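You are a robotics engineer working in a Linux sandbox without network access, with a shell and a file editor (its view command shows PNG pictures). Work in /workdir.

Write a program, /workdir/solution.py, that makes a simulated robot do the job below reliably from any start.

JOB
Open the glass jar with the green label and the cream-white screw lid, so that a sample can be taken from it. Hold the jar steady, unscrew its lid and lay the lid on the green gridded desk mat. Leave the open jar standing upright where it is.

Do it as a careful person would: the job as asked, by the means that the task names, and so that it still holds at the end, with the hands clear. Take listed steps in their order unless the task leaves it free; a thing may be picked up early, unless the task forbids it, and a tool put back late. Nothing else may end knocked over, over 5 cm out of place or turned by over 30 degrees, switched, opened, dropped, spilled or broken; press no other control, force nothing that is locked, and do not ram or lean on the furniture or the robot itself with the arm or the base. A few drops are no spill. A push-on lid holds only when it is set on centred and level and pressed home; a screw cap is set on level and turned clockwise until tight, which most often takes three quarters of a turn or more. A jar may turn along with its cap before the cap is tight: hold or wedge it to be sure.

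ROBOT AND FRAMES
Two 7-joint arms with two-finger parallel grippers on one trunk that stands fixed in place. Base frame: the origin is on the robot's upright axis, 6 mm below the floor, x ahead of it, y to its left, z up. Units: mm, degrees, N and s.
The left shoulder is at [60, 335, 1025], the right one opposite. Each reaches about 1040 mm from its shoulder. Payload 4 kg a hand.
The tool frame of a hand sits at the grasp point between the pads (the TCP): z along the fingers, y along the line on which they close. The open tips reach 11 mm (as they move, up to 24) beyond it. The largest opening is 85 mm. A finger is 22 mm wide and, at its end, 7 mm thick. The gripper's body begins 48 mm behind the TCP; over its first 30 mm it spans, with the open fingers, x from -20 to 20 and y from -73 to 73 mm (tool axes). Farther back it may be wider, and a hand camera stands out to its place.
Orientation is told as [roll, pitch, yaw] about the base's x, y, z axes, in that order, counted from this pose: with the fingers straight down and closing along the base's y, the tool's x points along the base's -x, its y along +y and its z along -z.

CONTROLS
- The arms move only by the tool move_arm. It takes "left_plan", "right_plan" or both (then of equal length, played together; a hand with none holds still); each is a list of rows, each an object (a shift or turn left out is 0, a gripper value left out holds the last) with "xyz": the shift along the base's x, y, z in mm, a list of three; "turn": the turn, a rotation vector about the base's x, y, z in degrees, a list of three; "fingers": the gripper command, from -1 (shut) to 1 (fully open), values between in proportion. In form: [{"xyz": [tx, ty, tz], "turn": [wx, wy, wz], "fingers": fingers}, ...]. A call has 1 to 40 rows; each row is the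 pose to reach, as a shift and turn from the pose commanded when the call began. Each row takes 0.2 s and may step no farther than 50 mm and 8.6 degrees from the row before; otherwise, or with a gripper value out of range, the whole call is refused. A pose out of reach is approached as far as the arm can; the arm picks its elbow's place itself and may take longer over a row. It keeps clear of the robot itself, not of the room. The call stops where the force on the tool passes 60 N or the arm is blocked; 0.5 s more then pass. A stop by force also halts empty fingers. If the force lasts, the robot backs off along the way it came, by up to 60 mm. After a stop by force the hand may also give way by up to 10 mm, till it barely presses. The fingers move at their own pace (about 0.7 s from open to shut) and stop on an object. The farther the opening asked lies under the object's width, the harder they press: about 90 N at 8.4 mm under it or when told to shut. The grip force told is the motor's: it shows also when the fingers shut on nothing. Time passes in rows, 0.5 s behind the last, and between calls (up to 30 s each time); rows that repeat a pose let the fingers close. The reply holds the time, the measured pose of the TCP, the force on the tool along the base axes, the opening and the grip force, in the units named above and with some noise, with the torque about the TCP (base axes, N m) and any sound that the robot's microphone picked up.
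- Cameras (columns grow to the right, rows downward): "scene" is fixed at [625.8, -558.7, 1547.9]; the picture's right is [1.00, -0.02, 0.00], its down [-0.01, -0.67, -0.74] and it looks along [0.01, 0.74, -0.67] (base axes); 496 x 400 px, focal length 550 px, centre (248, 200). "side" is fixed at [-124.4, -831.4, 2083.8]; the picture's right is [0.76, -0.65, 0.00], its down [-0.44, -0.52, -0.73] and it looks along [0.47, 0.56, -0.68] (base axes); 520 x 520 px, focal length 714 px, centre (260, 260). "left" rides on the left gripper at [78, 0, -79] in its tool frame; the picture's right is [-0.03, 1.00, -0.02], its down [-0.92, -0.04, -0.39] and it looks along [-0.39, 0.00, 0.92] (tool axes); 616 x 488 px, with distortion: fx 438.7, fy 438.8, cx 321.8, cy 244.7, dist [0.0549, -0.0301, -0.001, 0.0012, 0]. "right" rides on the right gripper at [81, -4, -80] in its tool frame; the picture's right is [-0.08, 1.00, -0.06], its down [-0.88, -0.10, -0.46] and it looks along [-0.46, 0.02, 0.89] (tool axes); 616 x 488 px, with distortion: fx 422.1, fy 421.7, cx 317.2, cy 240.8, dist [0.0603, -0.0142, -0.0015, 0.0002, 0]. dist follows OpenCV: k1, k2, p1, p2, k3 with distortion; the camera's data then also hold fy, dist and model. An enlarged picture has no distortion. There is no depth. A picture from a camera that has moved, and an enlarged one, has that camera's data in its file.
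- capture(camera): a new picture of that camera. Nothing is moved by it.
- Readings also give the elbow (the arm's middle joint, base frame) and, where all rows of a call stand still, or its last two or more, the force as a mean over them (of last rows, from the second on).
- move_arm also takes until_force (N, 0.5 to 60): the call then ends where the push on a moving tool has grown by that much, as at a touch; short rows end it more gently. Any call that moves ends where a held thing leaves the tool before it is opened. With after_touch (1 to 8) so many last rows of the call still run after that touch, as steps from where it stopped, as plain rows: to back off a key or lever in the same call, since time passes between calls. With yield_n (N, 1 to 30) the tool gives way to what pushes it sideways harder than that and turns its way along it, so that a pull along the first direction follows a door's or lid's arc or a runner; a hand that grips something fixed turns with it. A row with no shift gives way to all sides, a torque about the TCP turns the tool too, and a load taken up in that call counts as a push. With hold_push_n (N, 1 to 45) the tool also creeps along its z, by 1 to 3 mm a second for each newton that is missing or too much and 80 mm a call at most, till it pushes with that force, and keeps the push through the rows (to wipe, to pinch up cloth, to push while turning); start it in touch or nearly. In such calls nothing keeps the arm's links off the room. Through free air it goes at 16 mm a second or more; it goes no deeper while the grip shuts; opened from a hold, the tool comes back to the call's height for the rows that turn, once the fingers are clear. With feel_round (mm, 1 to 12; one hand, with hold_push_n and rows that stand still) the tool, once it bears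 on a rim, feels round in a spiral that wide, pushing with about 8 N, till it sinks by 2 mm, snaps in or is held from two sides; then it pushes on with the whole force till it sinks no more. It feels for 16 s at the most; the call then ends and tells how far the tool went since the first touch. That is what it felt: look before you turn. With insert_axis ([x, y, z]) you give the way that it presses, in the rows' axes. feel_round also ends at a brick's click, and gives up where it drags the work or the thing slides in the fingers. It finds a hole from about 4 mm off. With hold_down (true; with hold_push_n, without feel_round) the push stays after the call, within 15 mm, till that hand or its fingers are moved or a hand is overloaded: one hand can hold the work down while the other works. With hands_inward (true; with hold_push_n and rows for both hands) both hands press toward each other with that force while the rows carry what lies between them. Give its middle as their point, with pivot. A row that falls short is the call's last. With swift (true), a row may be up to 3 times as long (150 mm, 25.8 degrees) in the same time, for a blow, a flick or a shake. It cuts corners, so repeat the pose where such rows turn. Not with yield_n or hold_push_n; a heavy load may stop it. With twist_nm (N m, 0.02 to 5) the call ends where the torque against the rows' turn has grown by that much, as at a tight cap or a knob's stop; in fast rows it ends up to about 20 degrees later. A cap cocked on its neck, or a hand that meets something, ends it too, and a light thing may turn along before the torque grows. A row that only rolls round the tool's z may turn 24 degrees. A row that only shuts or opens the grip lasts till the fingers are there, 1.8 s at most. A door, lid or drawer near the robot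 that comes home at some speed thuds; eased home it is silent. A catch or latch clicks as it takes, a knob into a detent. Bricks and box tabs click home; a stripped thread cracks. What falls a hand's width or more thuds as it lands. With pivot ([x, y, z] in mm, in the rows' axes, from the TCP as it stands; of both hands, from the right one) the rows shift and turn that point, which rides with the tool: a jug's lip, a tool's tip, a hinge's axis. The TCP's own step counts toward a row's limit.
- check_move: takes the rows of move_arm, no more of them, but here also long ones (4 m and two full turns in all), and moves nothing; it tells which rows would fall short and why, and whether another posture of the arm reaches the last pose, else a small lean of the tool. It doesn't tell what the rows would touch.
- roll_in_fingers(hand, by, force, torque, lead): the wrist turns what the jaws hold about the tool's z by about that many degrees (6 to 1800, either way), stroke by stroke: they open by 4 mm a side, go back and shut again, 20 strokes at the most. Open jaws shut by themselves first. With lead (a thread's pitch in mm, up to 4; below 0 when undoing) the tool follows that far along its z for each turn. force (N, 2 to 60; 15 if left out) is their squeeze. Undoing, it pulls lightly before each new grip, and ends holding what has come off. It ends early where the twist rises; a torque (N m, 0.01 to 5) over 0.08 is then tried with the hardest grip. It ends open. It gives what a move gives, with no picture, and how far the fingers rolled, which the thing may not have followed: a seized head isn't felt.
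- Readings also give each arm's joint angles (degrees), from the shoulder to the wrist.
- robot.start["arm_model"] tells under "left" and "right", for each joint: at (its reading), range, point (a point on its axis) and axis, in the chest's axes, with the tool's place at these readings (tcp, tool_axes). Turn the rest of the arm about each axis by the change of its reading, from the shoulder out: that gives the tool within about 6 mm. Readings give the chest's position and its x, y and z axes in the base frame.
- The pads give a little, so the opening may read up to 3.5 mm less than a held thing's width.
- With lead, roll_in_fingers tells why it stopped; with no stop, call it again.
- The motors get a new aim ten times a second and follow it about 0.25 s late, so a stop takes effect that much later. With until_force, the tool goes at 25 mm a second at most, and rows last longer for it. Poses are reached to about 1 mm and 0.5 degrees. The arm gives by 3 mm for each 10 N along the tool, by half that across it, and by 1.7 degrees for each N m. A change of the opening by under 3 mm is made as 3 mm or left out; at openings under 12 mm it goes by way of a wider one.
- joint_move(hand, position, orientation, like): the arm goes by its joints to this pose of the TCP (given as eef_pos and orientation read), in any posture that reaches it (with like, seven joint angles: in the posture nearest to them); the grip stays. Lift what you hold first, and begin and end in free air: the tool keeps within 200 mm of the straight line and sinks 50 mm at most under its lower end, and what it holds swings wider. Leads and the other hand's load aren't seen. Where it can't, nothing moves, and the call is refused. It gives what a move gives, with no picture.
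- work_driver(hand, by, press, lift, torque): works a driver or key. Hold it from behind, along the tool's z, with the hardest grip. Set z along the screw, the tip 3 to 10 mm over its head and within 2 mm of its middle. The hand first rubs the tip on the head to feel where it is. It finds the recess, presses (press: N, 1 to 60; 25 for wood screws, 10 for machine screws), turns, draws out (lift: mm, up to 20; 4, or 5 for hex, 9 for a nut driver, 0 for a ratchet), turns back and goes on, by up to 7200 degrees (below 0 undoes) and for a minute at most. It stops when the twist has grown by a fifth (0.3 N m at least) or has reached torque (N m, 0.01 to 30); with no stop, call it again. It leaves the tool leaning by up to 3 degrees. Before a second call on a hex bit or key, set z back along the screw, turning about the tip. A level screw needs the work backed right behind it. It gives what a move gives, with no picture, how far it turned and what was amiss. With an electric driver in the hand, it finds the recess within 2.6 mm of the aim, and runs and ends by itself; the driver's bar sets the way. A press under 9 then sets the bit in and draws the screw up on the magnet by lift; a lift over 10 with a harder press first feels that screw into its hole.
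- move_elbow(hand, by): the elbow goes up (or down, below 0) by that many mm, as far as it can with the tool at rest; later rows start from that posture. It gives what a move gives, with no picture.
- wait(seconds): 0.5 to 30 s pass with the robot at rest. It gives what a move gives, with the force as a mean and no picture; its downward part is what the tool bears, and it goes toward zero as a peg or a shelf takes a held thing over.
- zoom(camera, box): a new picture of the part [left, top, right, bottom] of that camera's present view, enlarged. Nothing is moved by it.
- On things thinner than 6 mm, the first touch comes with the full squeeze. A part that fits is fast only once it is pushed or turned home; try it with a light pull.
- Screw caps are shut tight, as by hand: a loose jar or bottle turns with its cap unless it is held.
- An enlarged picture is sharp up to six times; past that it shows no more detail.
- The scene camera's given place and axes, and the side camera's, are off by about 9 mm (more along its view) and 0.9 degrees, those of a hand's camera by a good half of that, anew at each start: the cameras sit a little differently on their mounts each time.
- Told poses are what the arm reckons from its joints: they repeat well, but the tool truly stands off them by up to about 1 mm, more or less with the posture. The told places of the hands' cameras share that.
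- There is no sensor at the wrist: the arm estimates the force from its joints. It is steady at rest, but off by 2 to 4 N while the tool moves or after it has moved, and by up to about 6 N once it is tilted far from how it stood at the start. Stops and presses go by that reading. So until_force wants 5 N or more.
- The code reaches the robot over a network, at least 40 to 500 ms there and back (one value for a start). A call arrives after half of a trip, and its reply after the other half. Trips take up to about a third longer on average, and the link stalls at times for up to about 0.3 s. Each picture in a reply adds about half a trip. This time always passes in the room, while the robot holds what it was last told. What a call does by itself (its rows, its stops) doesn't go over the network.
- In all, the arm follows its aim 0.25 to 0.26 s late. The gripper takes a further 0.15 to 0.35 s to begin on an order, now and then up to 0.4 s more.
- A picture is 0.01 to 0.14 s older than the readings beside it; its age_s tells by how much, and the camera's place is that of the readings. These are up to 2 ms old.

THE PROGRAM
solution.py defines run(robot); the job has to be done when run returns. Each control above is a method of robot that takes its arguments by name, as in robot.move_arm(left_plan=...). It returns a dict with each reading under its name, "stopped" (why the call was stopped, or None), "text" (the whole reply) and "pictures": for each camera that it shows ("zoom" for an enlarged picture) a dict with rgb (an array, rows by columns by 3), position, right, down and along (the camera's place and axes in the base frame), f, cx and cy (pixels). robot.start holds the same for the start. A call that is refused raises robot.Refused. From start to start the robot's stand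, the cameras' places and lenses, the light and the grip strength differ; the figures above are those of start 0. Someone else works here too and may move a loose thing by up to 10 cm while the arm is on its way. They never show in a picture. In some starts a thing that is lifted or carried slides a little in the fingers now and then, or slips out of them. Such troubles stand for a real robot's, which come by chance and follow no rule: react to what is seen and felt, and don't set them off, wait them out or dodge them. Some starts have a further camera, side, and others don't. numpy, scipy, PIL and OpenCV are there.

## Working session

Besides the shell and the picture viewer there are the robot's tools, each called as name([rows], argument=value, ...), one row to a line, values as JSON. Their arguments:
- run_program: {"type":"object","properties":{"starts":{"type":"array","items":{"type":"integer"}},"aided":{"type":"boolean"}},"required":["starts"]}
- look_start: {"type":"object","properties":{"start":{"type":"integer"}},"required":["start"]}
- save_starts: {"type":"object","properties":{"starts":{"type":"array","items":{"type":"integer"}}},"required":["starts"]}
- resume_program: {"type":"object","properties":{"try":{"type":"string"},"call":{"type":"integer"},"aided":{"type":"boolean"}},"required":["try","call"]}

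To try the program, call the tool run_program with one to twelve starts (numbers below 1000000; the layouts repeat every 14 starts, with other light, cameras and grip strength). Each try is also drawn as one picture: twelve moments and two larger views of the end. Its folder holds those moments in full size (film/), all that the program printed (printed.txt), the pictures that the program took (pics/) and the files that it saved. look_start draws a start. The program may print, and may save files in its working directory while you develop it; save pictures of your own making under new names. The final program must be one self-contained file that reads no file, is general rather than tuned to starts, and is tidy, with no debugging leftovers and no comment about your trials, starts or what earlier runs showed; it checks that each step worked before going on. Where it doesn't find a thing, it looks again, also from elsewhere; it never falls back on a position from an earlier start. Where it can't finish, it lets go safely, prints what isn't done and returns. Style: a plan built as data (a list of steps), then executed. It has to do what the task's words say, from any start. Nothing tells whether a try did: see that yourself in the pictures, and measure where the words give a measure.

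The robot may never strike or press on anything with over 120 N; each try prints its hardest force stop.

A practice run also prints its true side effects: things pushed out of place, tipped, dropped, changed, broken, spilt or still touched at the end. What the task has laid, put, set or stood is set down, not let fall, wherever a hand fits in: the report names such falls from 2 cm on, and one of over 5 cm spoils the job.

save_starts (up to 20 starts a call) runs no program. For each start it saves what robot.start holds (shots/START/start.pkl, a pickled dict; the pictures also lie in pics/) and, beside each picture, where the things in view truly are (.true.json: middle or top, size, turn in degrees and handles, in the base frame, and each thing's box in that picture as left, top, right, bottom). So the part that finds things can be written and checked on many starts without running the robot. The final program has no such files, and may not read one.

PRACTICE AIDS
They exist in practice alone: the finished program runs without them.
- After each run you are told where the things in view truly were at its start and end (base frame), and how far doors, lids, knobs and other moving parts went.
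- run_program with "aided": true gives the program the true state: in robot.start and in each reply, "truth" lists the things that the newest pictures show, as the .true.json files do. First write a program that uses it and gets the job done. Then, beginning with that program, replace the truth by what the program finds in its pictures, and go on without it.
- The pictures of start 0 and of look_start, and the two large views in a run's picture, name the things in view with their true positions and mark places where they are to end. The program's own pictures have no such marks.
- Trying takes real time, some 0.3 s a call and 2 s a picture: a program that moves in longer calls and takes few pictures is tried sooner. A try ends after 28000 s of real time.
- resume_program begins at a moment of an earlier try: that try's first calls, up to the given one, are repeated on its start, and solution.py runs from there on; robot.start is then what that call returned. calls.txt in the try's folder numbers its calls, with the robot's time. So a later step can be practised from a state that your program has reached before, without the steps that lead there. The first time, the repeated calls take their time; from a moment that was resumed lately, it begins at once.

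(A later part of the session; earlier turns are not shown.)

run_program(starts=[100,101,102,103,104,105,106,107,108,109,110,113], aided=true)

```text
start 100: the program ran to its end; ended at 254 s after 171 calls; force stops 0; side effects: none; picture: runs/013_start100/film.png
truly, at the start (base frame, mm): mayonnaise jar middle [700.0, -15.0, 804.0], turned -93.0 degrees; desk lamp head middle [673.0, -387.0, 1231.0], turned to -0.0 degrees (shut -70.0, open 15.0); lid middle [700.0, -15.0, 862.0], turned -93.0 degrees; desk thermometer middle [650.0, 213.0, 750.0], turned -91.0 degrees; colour pencil middle [615.0, -353.0, 735.0], turned 169.0 degrees; folded glasses middle [704.0, 210.0, 750.0], turned -88.0 degrees; computer mouse middle [710.0, -146.0, 759.0], turned -23.0 degrees
truly, at the end (base frame, mm): mayonnaise jar middle [700.0, -15.0, 804.0], turned -95.0 degrees; computer mouse middle [710.0, -146.0, 759.0], turned -23.0 degrees; drawing tablet middle [717.0, -103.0, 736.0], turned -92.0 degrees; gridded desk mat middle [707.0, -156.0, 731.0], turned -93.0 degrees; lid middle [701.0, 92.0, 741.0], turned -174.0 degrees; keyboard scan key middle [882.0, -143.0, 859.0], slid to -0.0 (shut 0.0, open 2.0); keyboard space key middle [844.0, 47.0, 859.0], slid to -0.0 (shut 0.0, open 2.0); desk thermometer middle [650.0, 213.0, 750.0], turned -91.0 degrees; keyboard save key middle [879.0, -199.0, 859.0], slid to -0.0 (shut 0.0, open 2.0); binder clip middle [737.0, -285.0, 740.0], turned -63.0 degrees; keyboard middle [874.0, -39.0, 851.0], turned -93.0 degrees; folded glasses middle [704.0, 210.0, 750.0], turned -88.0 degrees; keyboard m key middle [879.0, -33.0, 859.0], slid to -0.0 (shut 0.0, open 2.0); keyboard enter key middle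 [893.0, -74.0, 859.0], slid to -0.0 (shut 0.0, open 2.0); plug charger middle [697.0, -339.0, 743.0], turned -73.0 degrees; keyboard l key middle [880.0, -15.0, 859.0], slid to -0.0 (shut 0.0, open 2.0)
truly, parts that move: desk lamp head turns from -70 (shut) to 15 (open) degrees: -0 at the start, -0 to -0 on the way, -0 at the end; keyboard space key slides from 0 (shut) to 2 (open) mm: -0 at the start, -0 to -0 on the way, -0 at the end; keyboard w key slides from 0 (shut) to 2 (open) mm: -0 at the start, -0 to -0 on the way, -0 at the end; keyboard x key slides from 0 (shut) to 2 (open) mm: -0 at the start, -0 to -0 on the way, -0 at the end; keyboard c key slides from 0 (shut) to 2 (open) mm: -0 at the start, -0 to -0 on the way, -0 at the end; keyboard v key slides from 0 (shut) to 2 (open) mm: -0 at the start, -0 to -0 on the way, -0 at the end; keyboard b key slides from 0 (shut) to 2 (open) mm: -0 at the start, -0 to -0 on the way, -0 at the end; keyboard n key slides from 0 (shut) to 2 (open) mm: -0 at the start, -0 to -0 on the way, -0 at the end
Done: the jar stands open and its lid lies on the mat.

start 101: the program ran to its end; ended at 263 s after 166 calls; force stops 0; side effects: none; picture: runs/013_start101/film.png
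truly, at the start (base frame, mm): mayonnaise jar middle [903.0, -14.0, 819.0], turned -49.0 degrees; key case middle [700.0, 375.0, 1176.0], turned -49.0 degrees; pocket notebook middle [623.0, 272.0, 771.0], turned -36.0 degrees; pocket notebook middle [620.0, 275.0, 762.0], turned -44.0 degrees; pocket notebook middle [618.0, 278.0, 753.0], turned -52.0 degrees; coiled headphone lead middle [783.0, 447.0, 1129.0], turned -49.0 degrees; desk thermometer middle [699.0, 118.0, 770.0], turned -36.0 degrees
truly, at the end (base frame, mm): mayonnaise jar middle [904.0, -15.0, 819.0], turned -48.0 degrees; keyboard space key middle [963.0, 134.0, 881.0], slid to -0.0 (shut 0.0, open 2.0); lid middle [840.0, 70.0, 760.0], turned -124.0 degrees; desk thermometer middle [699.0, 118.0, 770.0], turned -36.0 degrees; keyboard x key middle [941.0, 195.0, 881.0], slid to -0.0 (shut 0.0, open 2.0); keyboard c key middle [953.0, 181.0, 881.0], slid to -0.0 (shut 0.0, open 2.0); keyboard w key middle [929.0, 208.0, 881.0], slid to -0.0 (shut 0.0, open 2.0); keyboard v key middle [965.0, 167.0, 881.0], slid to -0.0 (shut 0.0, open 2.0); folded glasses middle [744.0, 151.0, 768.0], turned -44.0 degrees; keyboard b key middle [977.0, 154.0, 881.0], slid to -0.0 (shut 0.0, open 2.0); pin box lid middle [840.0, 216.0, 814.0], turned -49.0 degrees; keyboard n key middle [989.0, 140.0, 881.0], slid to -0.0 (shut 0.0, open 2.0); keyboard d key middle [962.0, 197.0, 881.0], slid to -0.0 (shut 0.0, open 2.0); keyboard s key middle [950.0, 211.0, 881.0], slid to -0.0 (shut 0.0, open 2.0); keyboard f key middle [974.0, 184.0, 881.0], slid to -0.0 (shut 0.0, open 2.0); keyboard q key middle [938.0, 224.0, 881.0], slid to -0.0 (shut 0.0, open 2.0)
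truly, parts that move: keyboard space key slides from 0 (shut) to 2 (open) mm: -0 at the start, -0 to -0 on the way, -0 at the end; keyboard c key slides from 0 (shut) to 2 (open) mm: -0 at the start, -0 to -0 on the way, -0 at the end; keyboard v key slides from 0 (shut) to 2 (open) mm: -0 at the start, -0 to -0 on the way, -0 at the end; keyboard x key slides from 0 (shut) to 2 (open) mm: -0 at the start, -0 to -0 on the way, -0 at the end; keyboard b key slides from 0 (shut) to 2 (open) mm: -0 at the start, -0 to -0 on the way, -0 at the end; keyboard w key slides from 0 (shut) to 2 (open) mm: -0 at the start, -0 to -0 on the way, -0 at the end; keyboard n key slides from 0 (shut) to 2 (open) mm: -0 at the start, -0 to -0 on the way, -0 at the end; keyboard f key slides from 0 (shut) to 2 (open) mm: -0 at the start, -0 to -0 on the way, -0 at the end
Done: the jar stands open and its lid lies on the mat.

start 102: the program ran to its end; ended at 286 s after 191 calls; force stops 0; side effects: none; picture: runs/013_start102/film.png
truly, at the start (base frame, mm): mayonnaise jar middle [859.0, -83.0, 836.0], turned -49.0 degrees; key case middle [657.0, 310.0, 1194.0], turned -49.0 degrees; pocket notebook middle [577.0, 197.0, 783.0], turned -41.0 degrees; pocket notebook middle [574.0, 200.0, 775.0], turned -49.0 degrees; pocket notebook middle [572.0, 203.0, 767.0], turned -57.0 degrees; coiled headphone lead middle [741.0, 383.0, 1146.0], turned -49.0 degrees; desk thermometer middle [670.0, 40.0, 784.0], turned -49.0 degrees; folded glasses middle [700.0, 85.0, 784.0], turned -44.0 degrees; coiled phone lead middle [715.0, 200.0, 774.0], turned -49.0 degrees; crumpled tissue middle [719.0, 263.0, 778.0], its own corners [[709.0, 308.0, 765.0],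 [667.0, 278.0, 779.0], [770.0, 274.0, 774.0], [723.0, 292.0, 773.0]], 27% lying open; pin box lid middle [786.0, 134.0, 827.0], turned -39.0 degrees; felt pen middle [761.0, 362.0, 866.0], turned -70.0 degrees; felt pen middle [772.0, 338.0, 853.0], turned -69.0 degrees
truly, at the end (base frame, mm): mayonnaise jar middle [860.0, -84.0, 836.0], turned -50.0 degrees; keyboard space key middle [921.0, 66.0, 896.0], slid to -0.0 (shut 0.0, open 2.0); lid middle [790.0, 14.0, 774.0], turned -113.0 degrees; keyboard x key middle [898.0, 127.0, 896.0], slid to -0.0 (shut 0.0, open 2.0); pin box lid middle [787.0, 137.0, 827.0], turned -38.0 degrees; keyboard c key middle [910.0, 113.0, 896.0], slid to -0.0 (shut 0.0, open 2.0); keyboard w key middle [886.0, 141.0, 896.0], slid to -0.0 (shut 0.0, open 2.0); desk thermometer middle [670.0, 40.0, 784.0], turned -49.0 degrees; keyboard v key middle [922.0, 99.0, 896.0], slid to -0.0 (shut 0.0, open 2.0); keyboard b key middle [934.0, 86.0, 896.0], slid to -0.0 (shut 0.0, open 2.0); folded glasses middle [700.0, 85.0, 784.0], turned -44.0 degrees; keyboard n key middle [946.0, 72.0, 896.0], slid to -0.0 (shut 0.0, open 2.0); keyboard s key middle [908.0, 143.0, 896.0], slid to -0.0 (shut 0.0, open 2.0); keyboard d key middle [920.0, 129.0, 896.0], slid to -0.0 (shut 0.0, open 2.0); keyboard q key middle [896.0, 157.0, 896.0], slid to -0.0 (shut 0.0, open 2.0); keyboard f key middle [932.0, 116.0, 896.0], slid to -0.0 (shut 0.0, open 2.0)
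truly, parts that move: keyboard w key slides from 0 (shut) to 2 (open) mm: -0 at the start, -0 to -0 on the way, -0 at the end; keyboard space key slides from 0 (shut) to 2 (open) mm: -0 at the start, -0 to -0 on the way, -0 at the end; keyboard x key slides from 0 (shut) to 2 (open) mm: -0 at the start, -0 to -0 on the way, -0 at the end; keyboard c key slides from 0 (shut) to 2 (open) mm: -0 at the start, -0 to -0 on the way, -0 at the end; keyboard v key slides from 0 (shut) to 2 (open) mm: -0 at the start, -0 to -0 on the way, -0 at the end; keyboard b key slides from 0 (shut) to 2 (open) mm: -0 at the start, -0 to -0 on the way, -0 at the end; keyboard n key slides from 0 (shut) to 2 (open) mm: -0 at the start, -0 to -0 on the way, -0 at the end; keyboard d key slides from 0 (shut) to 2 (open) mm: -0 at the start, -0 to -0 on the way, -0 at the end
Done: the jar stands open and its lid lies on the mat.

start 103: the program ran to its end; ended at 257 s after 178 calls; force stops 0; side effects: none; picture: runs/013_start103/film.png
truly, at the start (base frame, mm): mayonnaise jar middle [841.0, 0.0, 820.0], turned -89.0 degrees; desk thermometer middle [776.0, 210.0, 772.0], turned -89.0 degrees; folded glasses middle [827.0, 226.0, 772.0], turned -84.0 degrees; colour pencil middle [782.0, -345.0, 758.0], turned 173.0 degrees; pocket notebook middle [805.0, 388.0, 775.0], turned -81.0 degrees; pocket notebook middle [804.0, 391.0, 766.0], turned -89.0 degrees; pocket notebook middle [804.0, 395.0, 757.0], turned -97.0 degrees; lid middle [841.0, 0.0, 871.0], turned -89.0 degrees
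truly, at the end (base frame, mm): mayonnaise jar middle [842.0, -1.0, 820.0], turned -89.0 degrees; computer mouse middle [862.0, -125.0, 780.0], turned -19.0 degrees; drawing tablet middle [866.0, -85.0, 760.0], turned -88.0 degrees; gridded desk mat middle [860.0, -142.0, 754.0], turned -89.0 degrees; lid middle [846.0, 101.0, 763.0], turned -164.0 degrees; desk thermometer middle [776.0, 210.0, 772.0], turned -89.0 degrees; keyboard space key middle [981.0, 73.0, 883.0], slid to -0.0 (shut 0.0, open 2.0); folded glasses middle [827.0, 226.0, 772.0], turned -84.0 degrees; keyboard scan key middle [1035.0, -114.0, 883.0], slid to -0.0 (shut 0.0, open 2.0); keyboard middle [1019.0, -11.0, 876.0], turned -89.0 degrees; keyboard n key middle [1004.0, 62.0, 883.0], slid to -0.0 (shut 0.0, open 2.0); keyboard b key middle [1004.0, 79.0, 883.0], slid to -0.0 (shut 0.0, open 2.0); keyboard save key middle [1037.0, -171.0, 883.0], slid to -0.0 (shut 0.0, open 2.0); keyboard m key middle [1023.0, -4.0, 883.0], slid to -0.0 (shut 0.0, open 2.0); binder clip middle [901.0, -276.0, 763.0], turned -59.0 degrees; keyboard v key middle [1003.0, 97.0, 883.0], slid to -0.0 (shut 0.0, open 2.0)
truly, parts that move: desk lamp head turns from -70 (shut) to 15 (open) degrees: -0 at the start, -0 to -0 on the way, -0 at the end; keyboard space key slides from 0 (shut) to 2 (open) mm: -0 at the start, -0 to -0 on the way, -0 at the end; keyboard n key slides from 0 (shut) to 2 (open) mm: -0 at the start, -0 to -0 on the way, -0 at the end; keyboard b key slides from 0 (shut) to 2 (open) mm: -0 at the start, -0 to -0 on the way, -0 at the end; keyboard v key slides from 0 (shut) to 2 (open) mm: -0 at the start, -0 to -0 on the way, -0 at the end; keyboard c key slides from 0 (shut) to 2 (open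) mm: -0 at the start, -0 to -0 on the way, -0 at the end; keyboard x key slides from 0 (shut) to 2 (open) mm: -0 at the start, -0 to -0 on the way, -0 at the end; keyboard k key slides from 0 (shut) to 2 (open) mm: -0 at the start, -0 to -0 on the way, -0 at the end
Done: the jar stands open and its lid lies on the mat.

start 104: the program ran to its end; ended at 293 s after 193 calls; force stops 0; side effects: none; picture: runs/013_start104/film.png
truly, at the start (base frame, mm): mayonnaise jar middle [896.0, 12.0, 799.0], turned -48.0 degrees; pocket notebook middle [620.0, 278.0, 751.0], turned -40.0 degrees; pocket notebook middle [618.0, 281.0, 742.0], turned -48.0 degrees; pocket notebook middle [615.0, 283.0, 733.0], turned -56.0 degrees; key case middle [696.0, 388.0, 1143.0], turned -48.0 degrees; desk thermometer middle [713.0, 128.0, 748.0], turned -48.0 degrees; folded glasses middle [740.0, 172.0, 749.0], turned -43.0 degrees; crumpled tissue middle [742.0, 311.0, 752.0], its own corners [[688.0, 357.0, 762.0], [713.0, 339.0, 730.0], [778.0, 257.0, 749.0], [774.0, 260.0, 779.0]], 27% lying open; coiled phone lead middle [753.0, 283.0, 739.0], turned -48.0 degrees; pin box lid middle [847.0, 249.0, 787.0], turned -49.0 degrees; coiled headphone lead middle [775.0, 459.0, 1098.0], turned -48.0 degrees; pin box middle [847.0, 249.0, 760.0], turned -49.0 degrees; keyboard w key middle [919.0, 228.0, 857.0], slid to -0.0 (shut 0.0, open 2.0); felt pen middle [820.0, 429.0, 820.0], turned -75.0 degrees; felt pen middle [811.0, 454.0, 832.0], turned -75.0 degrees; lid middle [896.0, 12.0, 853.0], turned -19.0 degrees
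truly, at the end (base frame, mm): mayonnaise jar middle [895.0, 13.0, 799.0], turned -47.0 degrees; keyboard space key middle [953.0, 157.0, 857.0], slid to -0.0 (shut 0.0, open 2.0); desk thermometer middle [713.0, 128.0, 748.0], turned -48.0 degrees; lid middle [840.0, 93.0, 739.0], turned -111.0 degrees; folded glasses middle [740.0, 172.0, 749.0], turned -43.0 degrees; keyboard x key middle [931.0, 215.0, 857.0], slid to -0.0 (shut 0.0, open 2.0); keyboard c key middle [942.0, 202.0, 857.0], slid to -0.0 (shut 0.0, open 2.0); keyboard w key middle [919.0, 228.0, 857.0], slid to -0.0 (shut 0.0, open 2.0); keyboard v key middle [954.0, 189.0, 857.0], slid to -0.0 (shut 0.0, open 2.0); keyboard b key middle [966.0, 176.0, 857.0], slid to -0.0 (shut 0.0, open 2.0); keyboard n key middle [978.0, 163.0, 857.0], slid to -0.0 (shut 0.0, open 2.0); keyboard s key middle [940.0, 231.0, 857.0], slid to -0.0 (shut 0.0, open 2.0); keyboard d key middle [952.0, 218.0, 857.0], slid to -0.0 (shut 0.0, open 2.0); keyboard q key middle [928.0, 244.0, 857.0], slid to -0.0 (shut 0.0, open 2.0); keyboard f key middle [963.0, 205.0, 857.0], slid to -0.0 (shut 0.0, open 2.0); keyboard g key middle [975.0, 192.0, 857.0], slid to -0.0 (shut 0.0, open 2.0)
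truly, parts that move: keyboard w key slides from 0 (shut) to 2 (open) mm: -0 at the start, -0 to -0 on the way, -0 at the end; keyboard space key slides from 0 (shut) to 2 (open) mm: -0 at the start, -0 to -0 on the way, -0 at the end; keyboard c key slides from 0 (shut) to 2 (open) mm: -0 at the start, -0 to -0 on the way, -0 at the end; keyboard v key slides from 0 (shut) to 2 (open) mm: -0 at the start, -0 to -0 on the way, -0 at the end; keyboard x key slides from 0 (shut) to 2 (open) mm: -0 at the start, -0 to -0 on the way, -0 at the end; keyboard b key slides from 0 (shut) to 2 (open) mm: -0 at the start, -0 to -0 on the way, -0 at the end; keyboard n key slides from 0 (shut) to 2 (open) mm: -0 at the start, -0 to -0 on the way, -0 at the end; keyboard f key slides from 0 (shut) to 2 (open) mm: -0 at the start, -0 to -0 on the way, -0 at the end
Done: the jar stands open and its lid lies on the mat.

start 105: the program ran to its end; ended at 240 s after 176 calls; force stops 0; side effects: none; picture: runs/013_start105/film.png
truly, at the start (base frame, mm): mayonnaise jar middle [881.0, 109.0, 904.0], turned -41.0 degrees; pocket notebook middle [536.0, 371.0, 843.0], turned -33.0 degrees; pocket notebook middle [533.0, 374.0, 834.0], turned -41.0 degrees; key case middle [606.0, 505.0, 1288.0], turned -41.0 degrees; pocket notebook middle [530.0, 377.0, 824.0], turned -49.0 degrees; desk thermometer middle [672.0, 196.0, 841.0], turned -29.0 degrees; folded glasses middle [685.0, 268.0, 841.0], turned -36.0 degrees; crumpled tissue middle [649.0, 435.0, 853.0], its own corners [[598.0, 451.0, 855.0], [620.0, 455.0, 828.0], [644.0, 414.0, 901.0], [625.0, 449.0, 849.0]], 18% lying open
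truly, at the end (base frame, mm): mayonnaise jar middle [884.0, 111.0, 904.0], turned -43.0 degrees; keyboard space key middle [926.0, 279.0, 965.0], slid to -0.0 (shut 0.0, open 3.0); lid middle [795.0, 182.0, 832.0], turned -120.0 degrees; desk thermometer middle [672.0, 196.0, 841.0], turned -29.0 degrees; keyboard c key middle [908.0, 329.0, 965.0], slid to -0.0 (shut 0.0, open 3.0); keyboard v key middle [923.0, 316.0, 965.0], slid to -0.0 (shut 0.0, open 3.0); keyboard x key middle [893.0, 342.0, 965.0], slid to -0.0 (shut 0.0, open 3.0); keyboard b key middle [938.0, 303.0, 965.0], slid to -0.0 (shut 0.0, open 3.0); keyboard w key middle [878.0, 355.0, 965.0], slid to -0.0 (shut 0.0, open 3.0); keyboard n key middle [953.0, 289.0, 965.0], slid to -0.0 (shut 0.0, open 3.0); folded glasses middle [685.0, 268.0, 841.0], turned -36.0 degrees; pin box lid middle [780.0, 352.0, 889.0], turned -41.0 degrees; keyboard d key middle [916.0, 348.0, 965.0], slid to -0.0 (shut 0.0, open 3.0); keyboard f key middle [931.0, 335.0, 965.0], slid to -0.0 (shut 0.0, open 3.0); keyboard s key middle [902.0, 361.0, 965.0], slid to -0.0 (shut 0.0, open 3.0); keyboard g key middle [946.0, 322.0, 965.0], slid to -0.0 (shut 0.0, open 3.0)
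truly, parts that move: keyboard w key slides from 0 (shut) to 3 (open) mm: -0 at the start, -0 to -0 on the way, -0 at the end; keyboard x key slides from 0 (shut) to 3 (open) mm: -0 at the start, -0 to -0 on the way, -0 at the end; keyboard space key slides from 0 (shut) to 3 (open) mm: -0 at the start, -0 to -0 on the way, -0 at the end; keyboard c key slides from 0 (shut) to 3 (open) mm: -0 at the start, -0 to -0 on the way, -0 at the end; keyboard v key slides from 0 (shut) to 3 (open) mm: -0 at the start, -0 to -0 on the way, -0 at the end; keyboard b key slides from 0 (shut) to 3 (open) mm: -0 at the start, -0 to -0 on the way, -0 at the end; keyboard n key slides from 0 (shut) to 3 (open) mm: -0 at the start, -0 to -0 on the way, -0 at the end; keyboard d key slides from 0 (shut) to 3 (open) mm: -0 at the start, -0 to -0 on the way, -0 at the end
Done: the jar stands open and its lid lies on the mat.

start 106: the program ran to its end; ended at 316 s after 218 calls; force stops 0; side effects: mayonnaise jar/cap was dropped, not set down; picture: runs/013_start106/film.png
truly, at the start (base frame, mm): mayonnaise jar middle [881.0, 26.0, 822.0], turned -45.0 degrees; key case middle [655.0, 405.0, 1182.0], turned -45.0 degrees; pocket notebook middle [583.0, 288.0, 774.0], turned -37.0 degrees; pocket notebook middle [580.0, 291.0, 766.0], turned -45.0 degrees; pocket notebook middle [577.0, 293.0, 757.0], turned -53.0 degrees; desk thermometer middle [677.0, 137.0, 772.0], turned -52.0 degrees; coiled headphone lead middle [734.0, 482.0, 1135.0], turned -45.0 degrees; folded glasses middle [712.0, 184.0, 771.0], turned -40.0 degrees
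truly, at the end (base frame, mm): mayonnaise jar middle [880.0, 27.0, 822.0], turned -43.0 degrees; desk thermometer middle [677.0, 137.0, 772.0], turned -52.0 degrees; computer mouse middle [982.0, -51.0, 783.0], turned 25.0 degrees; keyboard space key middle [933.0, 179.0, 886.0], slid to -0.0 (shut 0.0, open 2.0); folded glasses middle [712.0, 184.0, 771.0], turned -40.0 degrees; drawing tablet middle [958.0, -19.0, 760.0], turned -44.0 degrees; keyboard v key middle [932.0, 212.0, 886.0], slid to -0.0 (shut 0.0, open 2.0); keyboard c key middle [919.0, 225.0, 886.0], slid to -0.0 (shut 0.0, open 2.0); keyboard b key middle [945.0, 199.0, 886.0], slid to -0.0 (shut 0.0, open 2.0); keyboard x key middle [907.0, 238.0, 886.0], slid to -0.0 (shut 0.0, open 2.0); keyboard n key middle [958.0, 186.0, 886.0], slid to -0.0 (shut 0.0, open 2.0); gridded desk mat middle [993.0, -65.0, 754.0], turned -45.0 degrees; keyboard w key middle [894.0, 251.0, 886.0], slid to -0.0 (shut 0.0, open 2.0); pin box lid middle [804.0, 254.0, 815.0], turned -45.0 degrees; keyboard f key middle [941.0, 229.0, 886.0], slid to -0.0 (shut 0.0, open 2.0); lid middle [931.0, 85.0, 772.0], turned 142.0 degrees
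truly, parts that move: keyboard w key slides from 0 (shut) to 2 (open) mm: -0 at the start, -0 to -0 on the way, -0 at the end; keyboard space key slides from 0 (shut) to 2 (open) mm: -0 at the start, -0 to -0 on the way, -0 at the end; keyboard c key slides from 0 (shut) to 2 (open) mm: -0 at the start, -0 to -0 on the way, -0 at the end; keyboard v key slides from 0 (shut) to 2 (open) mm: -0 at the start, -0 to -0 on the way, -0 at the end; keyboard x key slides from 0 (shut) to 2 (open) mm: -0 at the start, -0 to -0 on the way, -0 at the end; keyboard b key slides from 0 (shut) to 2 (open) mm: -0 at the start, -0 to -0 on the way, -0 at the end; keyboard n key slides from 0 (shut) to 2 (open) mm: -0 at the start, -0 to -0 on the way, -0 at the end; keyboard f key slides from 0 (shut) to 2 (open) mm: -0 at the start, -0 to -0 on the way, -0 at the end
Could not lay the lid on the mat: the left hand could not get to its place.
Could not lay the lid on the mat: the left hand could not get to its place.
Could not lay the lid on the mat: the left hand could not get to its place.
Could not lay the lid on the mat: the left hand could not get to its place.
Could not lay the lid on the mat: the left hand could not get to its place.
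Could not lay the lid on the mat: the left hand could not get to its place.
Could not lay the lid on the mat: the left hand could not get to its place.
Not done: lay the lid on the mat; see that the jar stands in its place.

start 107: the program ran to its end; ended at 225 s after 171 calls; force stops 0; side effects: none; picture: runs/013_start107/film.png
truly, at the start (base frame, mm): mayonnaise jar middle [808.0, 19.0, 836.0], turned -84.0 degrees; lid middle [808.0, 19.0, 891.0], turned -84.0 degrees; colour pencil middle [780.0, -344.0, 770.0], turned 178.0 degrees; computer mouse middle [841.0, -115.0, 794.0], turned -14.0 degrees; desk thermometer middle [722.0, 230.0, 783.0], turned -84.0 degrees; desk lamp head middle [846.0, -368.0, 1288.0], turned to -0.0 degrees (shut -70.0, open 15.0)
truly, at the end (base frame, mm): mayonnaise jar middle [807.0, 20.0, 836.0], turned -83.0 degrees; computer mouse middle [841.0, -115.0, 794.0], turned -14.0 degrees; drawing tablet middle [841.0, -70.0, 772.0], turned -83.0 degrees; gridded desk mat middle [840.0, -124.0, 766.0], turned -84.0 degrees; lid middle [799.0, 127.0, 775.0], turned -171.0 degrees; desk thermometer middle [722.0, 230.0, 783.0], turned -84.0 degrees; keyboard space key middle [945.0, 108.0, 900.0], slid to -0.0 (shut 0.0, open 2.0); folded glasses middle [772.0, 251.0, 786.0], turned -79.0 degrees; keyboard n key middle [970.0, 98.0, 900.0], slid to -0.0 (shut 0.0, open 2.0); keyboard b key middle [968.0, 116.0, 900.0], slid to -0.0 (shut 0.0, open 2.0); keyboard v key middle [965.0, 135.0, 900.0], slid to -0.0 (shut 0.0, open 2.0); keyboard c key middle [963.0, 153.0, 900.0], slid to -0.0 (shut 0.0, open 2.0); keyboard scan key middle [1018.0, -80.0, 900.0], slid to -0.0 (shut 0.0, open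 2.0); keyboard x key middle [961.0, 171.0, 900.0], slid to -0.0 (shut 0.0, open 2.0); keyboard middle [991.0, 25.0, 891.0], turned -84.0 degrees; keyboard m key middle [995.0, 32.0, 900.0], slid to -0.0 (shut 0.0, open 2.0)
truly, parts that move: desk lamp head turns from -70 (shut) to 15 (open) degrees: -0 at the start, -0 to -0 on the way, -0 at the end; keyboard space key slides from 0 (shut) to 2 (open) mm: -0 at the start, -0 to -0 on the way, -0 at the end; keyboard n key slides from 0 (shut) to 2 (open) mm: -0 at the start, -0 to -0 on the way, -0 at the end; keyboard b key slides from 0 (shut) to 2 (open) mm: -0 at the start, -0 to -0 on the way, -0 at the end; keyboard v key slides from 0 (shut) to 2 (open) mm: -0 at the start, -0 to -0 on the way, -0 at the end; keyboard c key slides from 0 (shut) to 2 (open) mm: -0 at the start, -0 to -0 on the way, -0 at the end; keyboard x key slides from 0 (shut) to 2 (open) mm: -0 at the start, -0 to -0 on the way, -0 at the end; keyboard j key slides from 0 (shut) to 2 (open) mm: -0 at the start, -0 to -0 on the way, -0 at the end
Done: the jar stands open and its lid lies on the mat.

start 108: the program ran to its end; ended at 302 s after 196 calls; force stops 0; side effects: none; picture: runs/013_start108/film.png
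truly, at the start (base frame, mm): mayonnaise jar middle [894.0, 46.0, 839.0], turned -41.0 degrees; key case middle [636.0, 409.0, 1202.0], turned -41.0 degrees; pocket notebook middle [570.0, 270.0, 789.0], turned -20.0 degrees; pocket notebook middle [567.0, 272.0, 781.0], turned -28.0 degrees; pocket notebook middle [564.0, 274.0, 773.0], turned -36.0 degrees; crumpled tissue middle [696.0, 337.0, 794.0], its own corners [[625.0, 360.0, 801.0], [646.0, 373.0, 774.0], [757.0, 301.0, 786.0], [738.0, 283.0, 813.0]], 29% lying open; coiled headphone lead middle [709.0, 493.0, 1155.0], turned -41.0 degrees; desk thermometer middle [688.0, 141.0, 789.0], turned -41.0 degrees; folded glasses middle [720.0, 205.0, 789.0], turned -23.0 degrees; coiled phone lead middle [709.0, 307.0, 780.0], turned -41.0 degrees; felt pen middle [725.0, 459.0, 874.0], turned -41.0 degrees; felt pen middle [708.0, 478.0, 853.0], turned -41.0 degrees; felt pen middle [747.0, 443.0, 860.0], turned -40.0 degrees; pin box lid middle [798.0, 269.0, 830.0], turned -41.0 degrees; felt pen middle [752.0, 454.0, 864.0], turned -32.0 degrees; felt pen middle [724.0, 499.0, 862.0], turned -41.0 degrees
truly, at the end (base frame, mm): mayonnaise jar middle [894.0, 46.0, 839.0], turned -41.0 degrees; keyboard space key middle [933.0, 203.0, 904.0], slid to -0.0 (shut 0.0, open 2.0); lid middle [805.0, 128.0, 780.0], turned -91.0 degrees; desk thermometer middle [688.0, 141.0, 789.0], turned -41.0 degrees; keyboard x key middle [902.0, 261.0, 904.0], slid to -0.0 (shut 0.0, open 2.0); keyboard c key middle [916.0, 249.0, 904.0], slid to -0.0 (shut 0.0, open 2.0); keyboard w key middle [888.0, 273.0, 904.0], slid to -0.0 (shut 0.0, open 2.0); keyboard v key middle [930.0, 237.0, 904.0], slid to -0.0 (shut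 0.0, open 2.0); keyboard b key middle [944.0, 225.0, 904.0], slid to -0.0 (shut 0.0, open 2.0); folded glasses middle [720.0, 205.0, 789.0], turned -23.0 degrees; keyboard n key middle [958.0, 213.0, 904.0], slid to -0.0 (shut 0.0, open 2.0); pin box lid middle [798.0, 269.0, 830.0], turned -41.0 degrees; keyboard d key middle [924.0, 267.0, 904.0], slid to -0.0 (shut 0.0, open 2.0); keyboard s key middle [910.0, 279.0, 904.0], slid to -0.0 (shut 0.0, open 2.0); keyboard f key middle [938.0, 255.0, 904.0], slid to -0.0 (shut 0.0, open 2.0); keyboard q key middle [896.0, 291.0, 904.0], slid to -0.0 (shut 0.0, open 2.0)
truly, parts that move: keyboard w key slides from 0 (shut) to 2 (open) mm: -0 at the start, -0 to -0 on the way, -0 at the end; keyboard x key slides from 0 (shut) to 2 (open) mm: -0 at the start, -0 to -0 on the way, -0 at the end; keyboard space key slides from 0 (shut) to 2 (open) mm: -0 at the start, -0 to -0 on the way, -0 at the end; keyboard c key slides from 0 (shut) to 2 (open) mm: -0 at the start, -0 to -0 on the way, -0 at the end; keyboard v key slides from 0 (shut) to 2 (open) mm: -0 at the start, -0 to -0 on the way, -0 at the end; keyboard b key slides from 0 (shut) to 2 (open) mm: -0 at the start, -0 to -0 on the way, -0 at the end; keyboard n key slides from 0 (shut) to 2 (open) mm: -0 at the start, -0 to -0 on the way, -0 at the end; keyboard f key slides from 0 (shut) to 2 (open) mm: -0 at the start, -0 to -0 on the way, -0 at the end
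Done: the jar stands open and its lid lies on the mat.

start 109: the program ran to its end; ended at 262 s after 198 calls; force stops 0; side effects: none; picture: runs/013_start109/film.png
truly, at the start (base frame, mm): mayonnaise jar middle [874.0, 38.0, 816.0], turned -44.0 degrees; key case middle [645.0, 402.0, 1164.0], turned -44.0 degrees; pocket notebook middle [587.0, 289.0, 766.0], turned -48.0 degrees; pocket notebook middle [585.0, 292.0, 758.0], turned -56.0 degrees; pocket notebook middle [583.0, 295.0, 750.0], turned -64.0 degrees; coiled headphone lead middle [720.0, 479.0, 1118.0], turned -44.0 degrees; crumpled tissue middle [706.0, 329.0, 767.0], its own corners [[641.0, 359.0, 781.0], [659.0, 361.0, 750.0], [754.0, 285.0, 757.0], [756.0, 286.0, 787.0]], 28% lying open; folded glasses middle [706.0, 187.0, 764.0], turned -39.0 degrees; coiled phone lead middle [710.0, 300.0, 756.0], turned -44.0 degrees; desk thermometer middle [690.0, 130.0, 765.0], turned -53.0 degrees; felt pen middle [744.0, 477.0, 847.0], turned -51.0 degrees; pin box lid middle [794.0, 258.0, 805.0], turned -44.0 degrees; felt pen middle [762.0, 459.0, 833.0], turned -50.0 degrees; felt pen middle [731.0, 498.0, 826.0], turned -51.0 degrees; felt pen middle [769.0, 467.0, 836.0], turned -42.0 degrees; felt pen middle [749.0, 515.0, 835.0], turned -50.0 degrees
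truly, at the end (base frame, mm): mayonnaise jar middle [875.0, 38.0, 816.0], turned -43.0 degrees; keyboard space key middle [921.0, 188.0, 875.0], slid to -0.0 (shut 0.0, open 2.0); desk thermometer middle [690.0, 130.0, 765.0], turned -53.0 degrees; lid middle [815.0, 116.0, 756.0], turned -89.0 degrees; keyboard x key middle [894.0, 245.0, 875.0], slid to -0.0 (shut 0.0, open 2.0); keyboard c key middle [907.0, 233.0, 875.0], slid to -0.0 (shut 0.0, open 2.0); keyboard w key middle [881.0, 257.0, 875.0], slid to -0.0 (shut 0.0, open 2.0); keyboard v key middle [920.0, 220.0, 875.0], slid to -0.0 (shut 0.0, open 2.0); folded glasses middle [706.0, 187.0, 764.0], turned -39.0 degrees; keyboard b key middle [933.0, 208.0, 875.0], slid to -0.0 (shut 0.0, open 2.0); pin box lid middle [794.0, 258.0, 805.0], turned -44.0 degrees; keyboard n key middle [945.0, 196.0, 875.0], slid to -0.0 (shut 0.0, open 2.0); keyboard s key middle [902.0, 262.0, 875.0], slid to -0.0 (shut 0.0, open 2.0); keyboard d key middle [915.0, 249.0, 875.0], slid to -0.0 (shut 0.0, open 2.0); keyboard q key middle [890.0, 274.0, 875.0], slid to -0.0 (shut 0.0, open 2.0); keyboard f key middle [928.0, 237.0, 875.0], slid to -0.0 (shut 0.0, open 2.0)
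truly, parts that move: keyboard w key slides from 0 (shut) to 2 (open) mm: -0 at the start, -0 to -0 on the way, -0 at the end; keyboard x key slides from 0 (shut) to 2 (open) mm: -0 at the start, -0 to -0 on the way, -0 at the end; keyboard q key slides from 0 (shut) to 2 (open) mm: -0 at the start, -0 to -0 on the way, -0 at the end; keyboard space key slides from 0 (shut) to 2 (open) mm: -0 at the start, -0 to -0 on the way, -0 at the end; keyboard c key slides from 0 (shut) to 2 (open) mm: -0 at the start, -0 to -0 on the way, -0 at the end; keyboard v key slides from 0 (shut) to 2 (open) mm: -0 at the start, -0 to -0 on the way, -0 at the end; keyboard b key slides from 0 (shut) to 2 (open) mm: -0 at the start, -0 to -0 on the way, -0 at the end; keyboard n key slides from 0 (shut) to 2 (open) mm: -0 at the start, -0 to -0 on the way, -0 at the end
Done: the jar stands open and its lid lies on the mat.

start 110: the program ran to its end; ended at 241 s after 162 calls; force stops 0; side effects: none; picture: runs/013_start110/film.png
truly, at the start (base frame, mm): mayonnaise jar middle [794.0, 10.0, 905.0], turned -85.0 degrees; desk thermometer middle [707.0, 237.0, 847.0], turned -85.0 degrees; lid middle [794.0, 10.0, 968.0], turned -32.0 degrees; folded glasses middle [769.0, 261.0, 845.0], turned -80.0 degrees
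truly, at the end (base frame, mm): mayonnaise jar middle [795.0, 10.0, 905.0], turned -85.0 degrees; computer mouse middle [827.0, -133.0, 858.0], turned -15.0 degrees; drawing tablet middle [828.0, -83.0, 833.0], turned -84.0 degrees; gridded desk mat middle [825.0, -144.0, 827.0], turned -85.0 degrees; lid middle [790.0, 138.0, 837.0], turned 164.0 degrees; keyboard space key middle [942.0, 101.0, 970.0], slid to -0.0 (shut 0.0, open 3.0); desk thermometer middle [707.0, 237.0, 847.0], turned -85.0 degrees; keyboard n key middle [969.0, 90.0, 970.0], slid to -0.0 (shut 0.0, open 3.0); keyboard b key middle [967.0, 110.0, 970.0], slid to -0.0 (shut 0.0, open 3.0); keyboard v key middle [965.0, 130.0, 970.0], slid to -0.0 (shut 0.0, open 3.0); folded glasses middle [769.0, 261.0, 845.0], turned -80.0 degrees; keyboard c key middle [963.0, 149.0, 970.0], slid to -0.0 (shut 0.0, open 3.0); keyboard middle [990.0, 12.0, 961.0], turned -85.0 degrees; keyboard scan key middle [1016.0, -101.0, 970.0], slid to -0.0 (shut 0.0, open 3.0); keyboard x key middle [961.0, 169.0, 970.0], slid to -0.0 (shut 0.0, open 3.0); keyboard m key middle [995.0, 19.0, 970.0], slid to -0.0 (shut 0.0, open 3.0)
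truly, parts that move: keyboard space key slides from 0 (shut) to 3 (open) mm: -0 at the start, -0 to -0 on the way, -0 at the end; keyboard n key slides from 0 (shut) to 3 (open) mm: -0 at the start, -0 to -0 on the way, -0 at the end; keyboard b key slides from 0 (shut) to 3 (open) mm: -0 at the start, -0 to -0 on the way, -0 at the end; keyboard v key slides from 0 (shut) to 3 (open) mm: -0 at the start, -0 to -0 on the way, -0 at the end; keyboard c key slides from 0 (shut) to 3 (open) mm: -0 at the start, -0 to -0 on the way, -0 at the end; keyboard x key slides from 0 (shut) to 3 (open) mm: -0 at the start, -0 to -0 on the way, -0 at the end; keyboard k key slides from 0 (shut) to 3 (open) mm: -0 at the start, -0 to -0 on the way, -0 at the end; keyboard l key slides from 0 (shut) to 3 (open) mm: -0 at the start, -0 to -0 on the way, -0 at the end
Done: the jar stands open and its lid lies on the mat.

start 113: the program ran to its end; ended at 284 s after 198 calls; force stops 0; side effects: none; picture: runs/013_start113/film.png
truly, at the start (base frame, mm): mayonnaise jar middle [767.0, -4.0, 792.0], turned -52.0 degrees; key case middle [591.0, 381.0, 1138.0], turned -52.0 degrees; pocket notebook middle [509.0, 277.0, 745.0], turned -44.0 degrees; pocket notebook middle [507.0, 280.0, 737.0], turned -52.0 degrees; pocket notebook middle [505.0, 282.0, 729.0], turned -60.0 degrees; crumpled tissue middle [593.0, 310.0, 748.0], its own corners [[568.0, 357.0, 734.0], [613.0, 343.0, 728.0], [566.0, 253.0, 759.0], [547.0, 300.0, 746.0]], 33% lying open; desk thermometer middle [592.0, 122.0, 746.0], turned -52.0 degrees; folded glasses middle [623.0, 164.0, 745.0], turned -47.0 degrees; pin box lid middle [718.0, 222.0, 786.0], turned -52.0 degrees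; coiled phone lead middle [642.0, 273.0, 735.0], turned -52.0 degrees; felt pen middle [669.0, 406.0, 826.0], turned -50.0 degrees; felt pen middle [687.0, 387.0, 815.0], turned -49.0 degrees; coiled headphone lead middle [675.0, 447.0, 1092.0], turned -52.0 degrees; felt pen middle [693.0, 396.0, 818.0], turned -41.0 degrees; felt pen middle [654.0, 426.0, 808.0], turned -50.0 degrees; pin box middle [718.0, 222.0, 758.0], turned -52.0 degrees
truly, at the end (base frame, mm): mayonnaise jar middle [765.0, -9.0, 792.0], turned -36.0 degrees; lid middle [692.0, 77.0, 735.0], turned -60.0 degrees; desk thermometer middle [592.0, 122.0, 746.0], turned -52.0 degrees; keyboard space key middle [833.0, 136.0, 853.0], slid to -0.0 (shut 0.0, open 2.0); folded glasses middle [623.0, 164.0, 745.0], turned -47.0 degrees; keyboard x key middle [814.0, 195.0, 853.0], slid to -0.0 (shut 0.0, open 2.0); keyboard c key middle [825.0, 182.0, 853.0], slid to -0.0 (shut 0.0, open 2.0); keyboard w key middle [803.0, 209.0, 853.0], slid to -0.0 (shut 0.0, open 2.0); keyboard v key middle [836.0, 168.0, 853.0], slid to -0.0 (shut 0.0, open 2.0); keyboard b key middle [847.0, 154.0, 853.0], slid to -0.0 (shut 0.0, open 2.0); pin box lid middle [718.0, 222.0, 786.0], turned -52.0 degrees; keyboard n key middle [858.0, 140.0, 853.0], slid to -0.0 (shut 0.0, open 2.0); keyboard s key middle [824.0, 210.0, 853.0], slid to -0.0 (shut 0.0, open 2.0); keyboard d key middle [835.0, 197.0, 853.0], slid to -0.0 (shut 0.0, open 2.0); keyboard q key middle [813.0, 224.0, 853.0], slid to -0.0 (shut 0.0, open 2.0); keyboard f key middle [846.0, 183.0, 853.0], slid to -0.0 (shut 0.0, open 2.0)
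truly, parts that move: keyboard w key slides from 0 (shut) to 2 (open) mm: -0 at the start, -0 to -0 on the way, -0 at the end; keyboard x key slides from 0 (shut) to 2 (open) mm: -0 at the start, -0 to -0 on the way, -0 at the end; keyboard q key slides from 0 (shut) to 2 (open) mm: -0 at the start, -0 to -0 on the way, -0 at the end; keyboard c key slides from 0 (shut) to 2 (open) mm: -0 at the start, -0 to -0 on the way, -0 at the end; keyboard s key slides from 0 (shut) to 2 (open) mm: -0 at the start, -0 to -0 on the way, -0 at the end; keyboard space key slides from 0 (shut) to 2 (open) mm: -0 at the start, -0 to -0 on the way, -0 at the end; keyboard v key slides from 0 (shut) to 2 (open) mm: -0 at the start, -0 to -0 on the way, -0 at the end; keyboard a key slides from 0 (shut) to 2 (open) mm: -0 at the start, -0 to -0 on the way, -0 at the end
Done: the jar stands open and its lid lies on the mat.
```

```bash
cd /workdir && python st.py 013 | tr -d "'"
```

```text
013_start100 L2 head (-64, -20) str 8 ey 249.0 q3 3.0 q6 -54.0 ow (80.4, 80.4) F 14 dip [60] share [76.5] gap [1.0] []  
013_start101 L3 head (-51, -21) str 9 ey 348.0 q3 -40.0 q6 -30.0 ow (85.0, 85.0) F 11 dip [48] share [99.8] gap [0.1] []  
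013_start102 L4 head (-52, -27) str 11 ey 266.0 q3 -14.0 q6 -30.0 ow (83.2, 83.2) F 9 dip [48] share [70.1] gap [0.7] []  
013_start103 L5 head (-58, -17) str 8 ey 310.0 q3 -12.0 q6 -39.0 ow (74.4, 74.4) F 9 dip [60] share [100.] gap [-1.0] []  
013_start104 L6 head (-52, -27) str 10 ey 326.0 q3 -19.0 q6 -32.0 ow (72.0, 72.0) F 8 dip [50] share [99.4] gap [-0.6] []  
013_start105 L7 head (-45, -9) str 8 ey 368.0 q3 -12.0 q6 -28.0 ow (81.7, 81.7) F 8 dip [54] share [100.] gap [0.9] []  
013_start106 L8 head (-48, -15) str 7 ey 322.0 q3 -12.0 q6 -34.0 ow (77.7, 77.3) F 10 dip [56] share [100.] gap [] [the left hand could not get to its place, the left hand could not get to its place, the left hand could not get to its place, the left hand could not get to its place, the left hand could not get to its place, the left hand could not get to its place, the left hand could not get to its place] LEFT 
013_start107 L9 head (-58, -22) str 8 ey 328.0 q3 -12.0 q6 -43.0 ow (78.7, 78.7) F 11 dip [60] share [79.] gap [-1.5] []  
013_start108 L10 head (-44, -22) str 13 ey 348.0 q3 -25.0 q6 -34.0 ow (76.9, 76.9) F 8 dip [52] share [77.7] gap [-0.3] []  
013_start109 L11 head (-46, -21) str 12 ey 331.0 q3 -14.0 q6 -37.0 ow (80.9, 80.9) F 7 dip [56] share [100.] gap [4.4] []  
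013_start110 L12 head (-59, -15) str 6 ey 343.0 q3 -38.0 q6 -32.0 ow (85.0, 85.0) F 12 dip [60] share [86.6] gap [-0.5] []  
013_start113 L1 head (-54, -23) str 11 ey 278.0 q3 -3.0 q6 -26.0 ow (73.1, 72.5) F 15 dip [60] share [82.1] gap [0.4] []  
```

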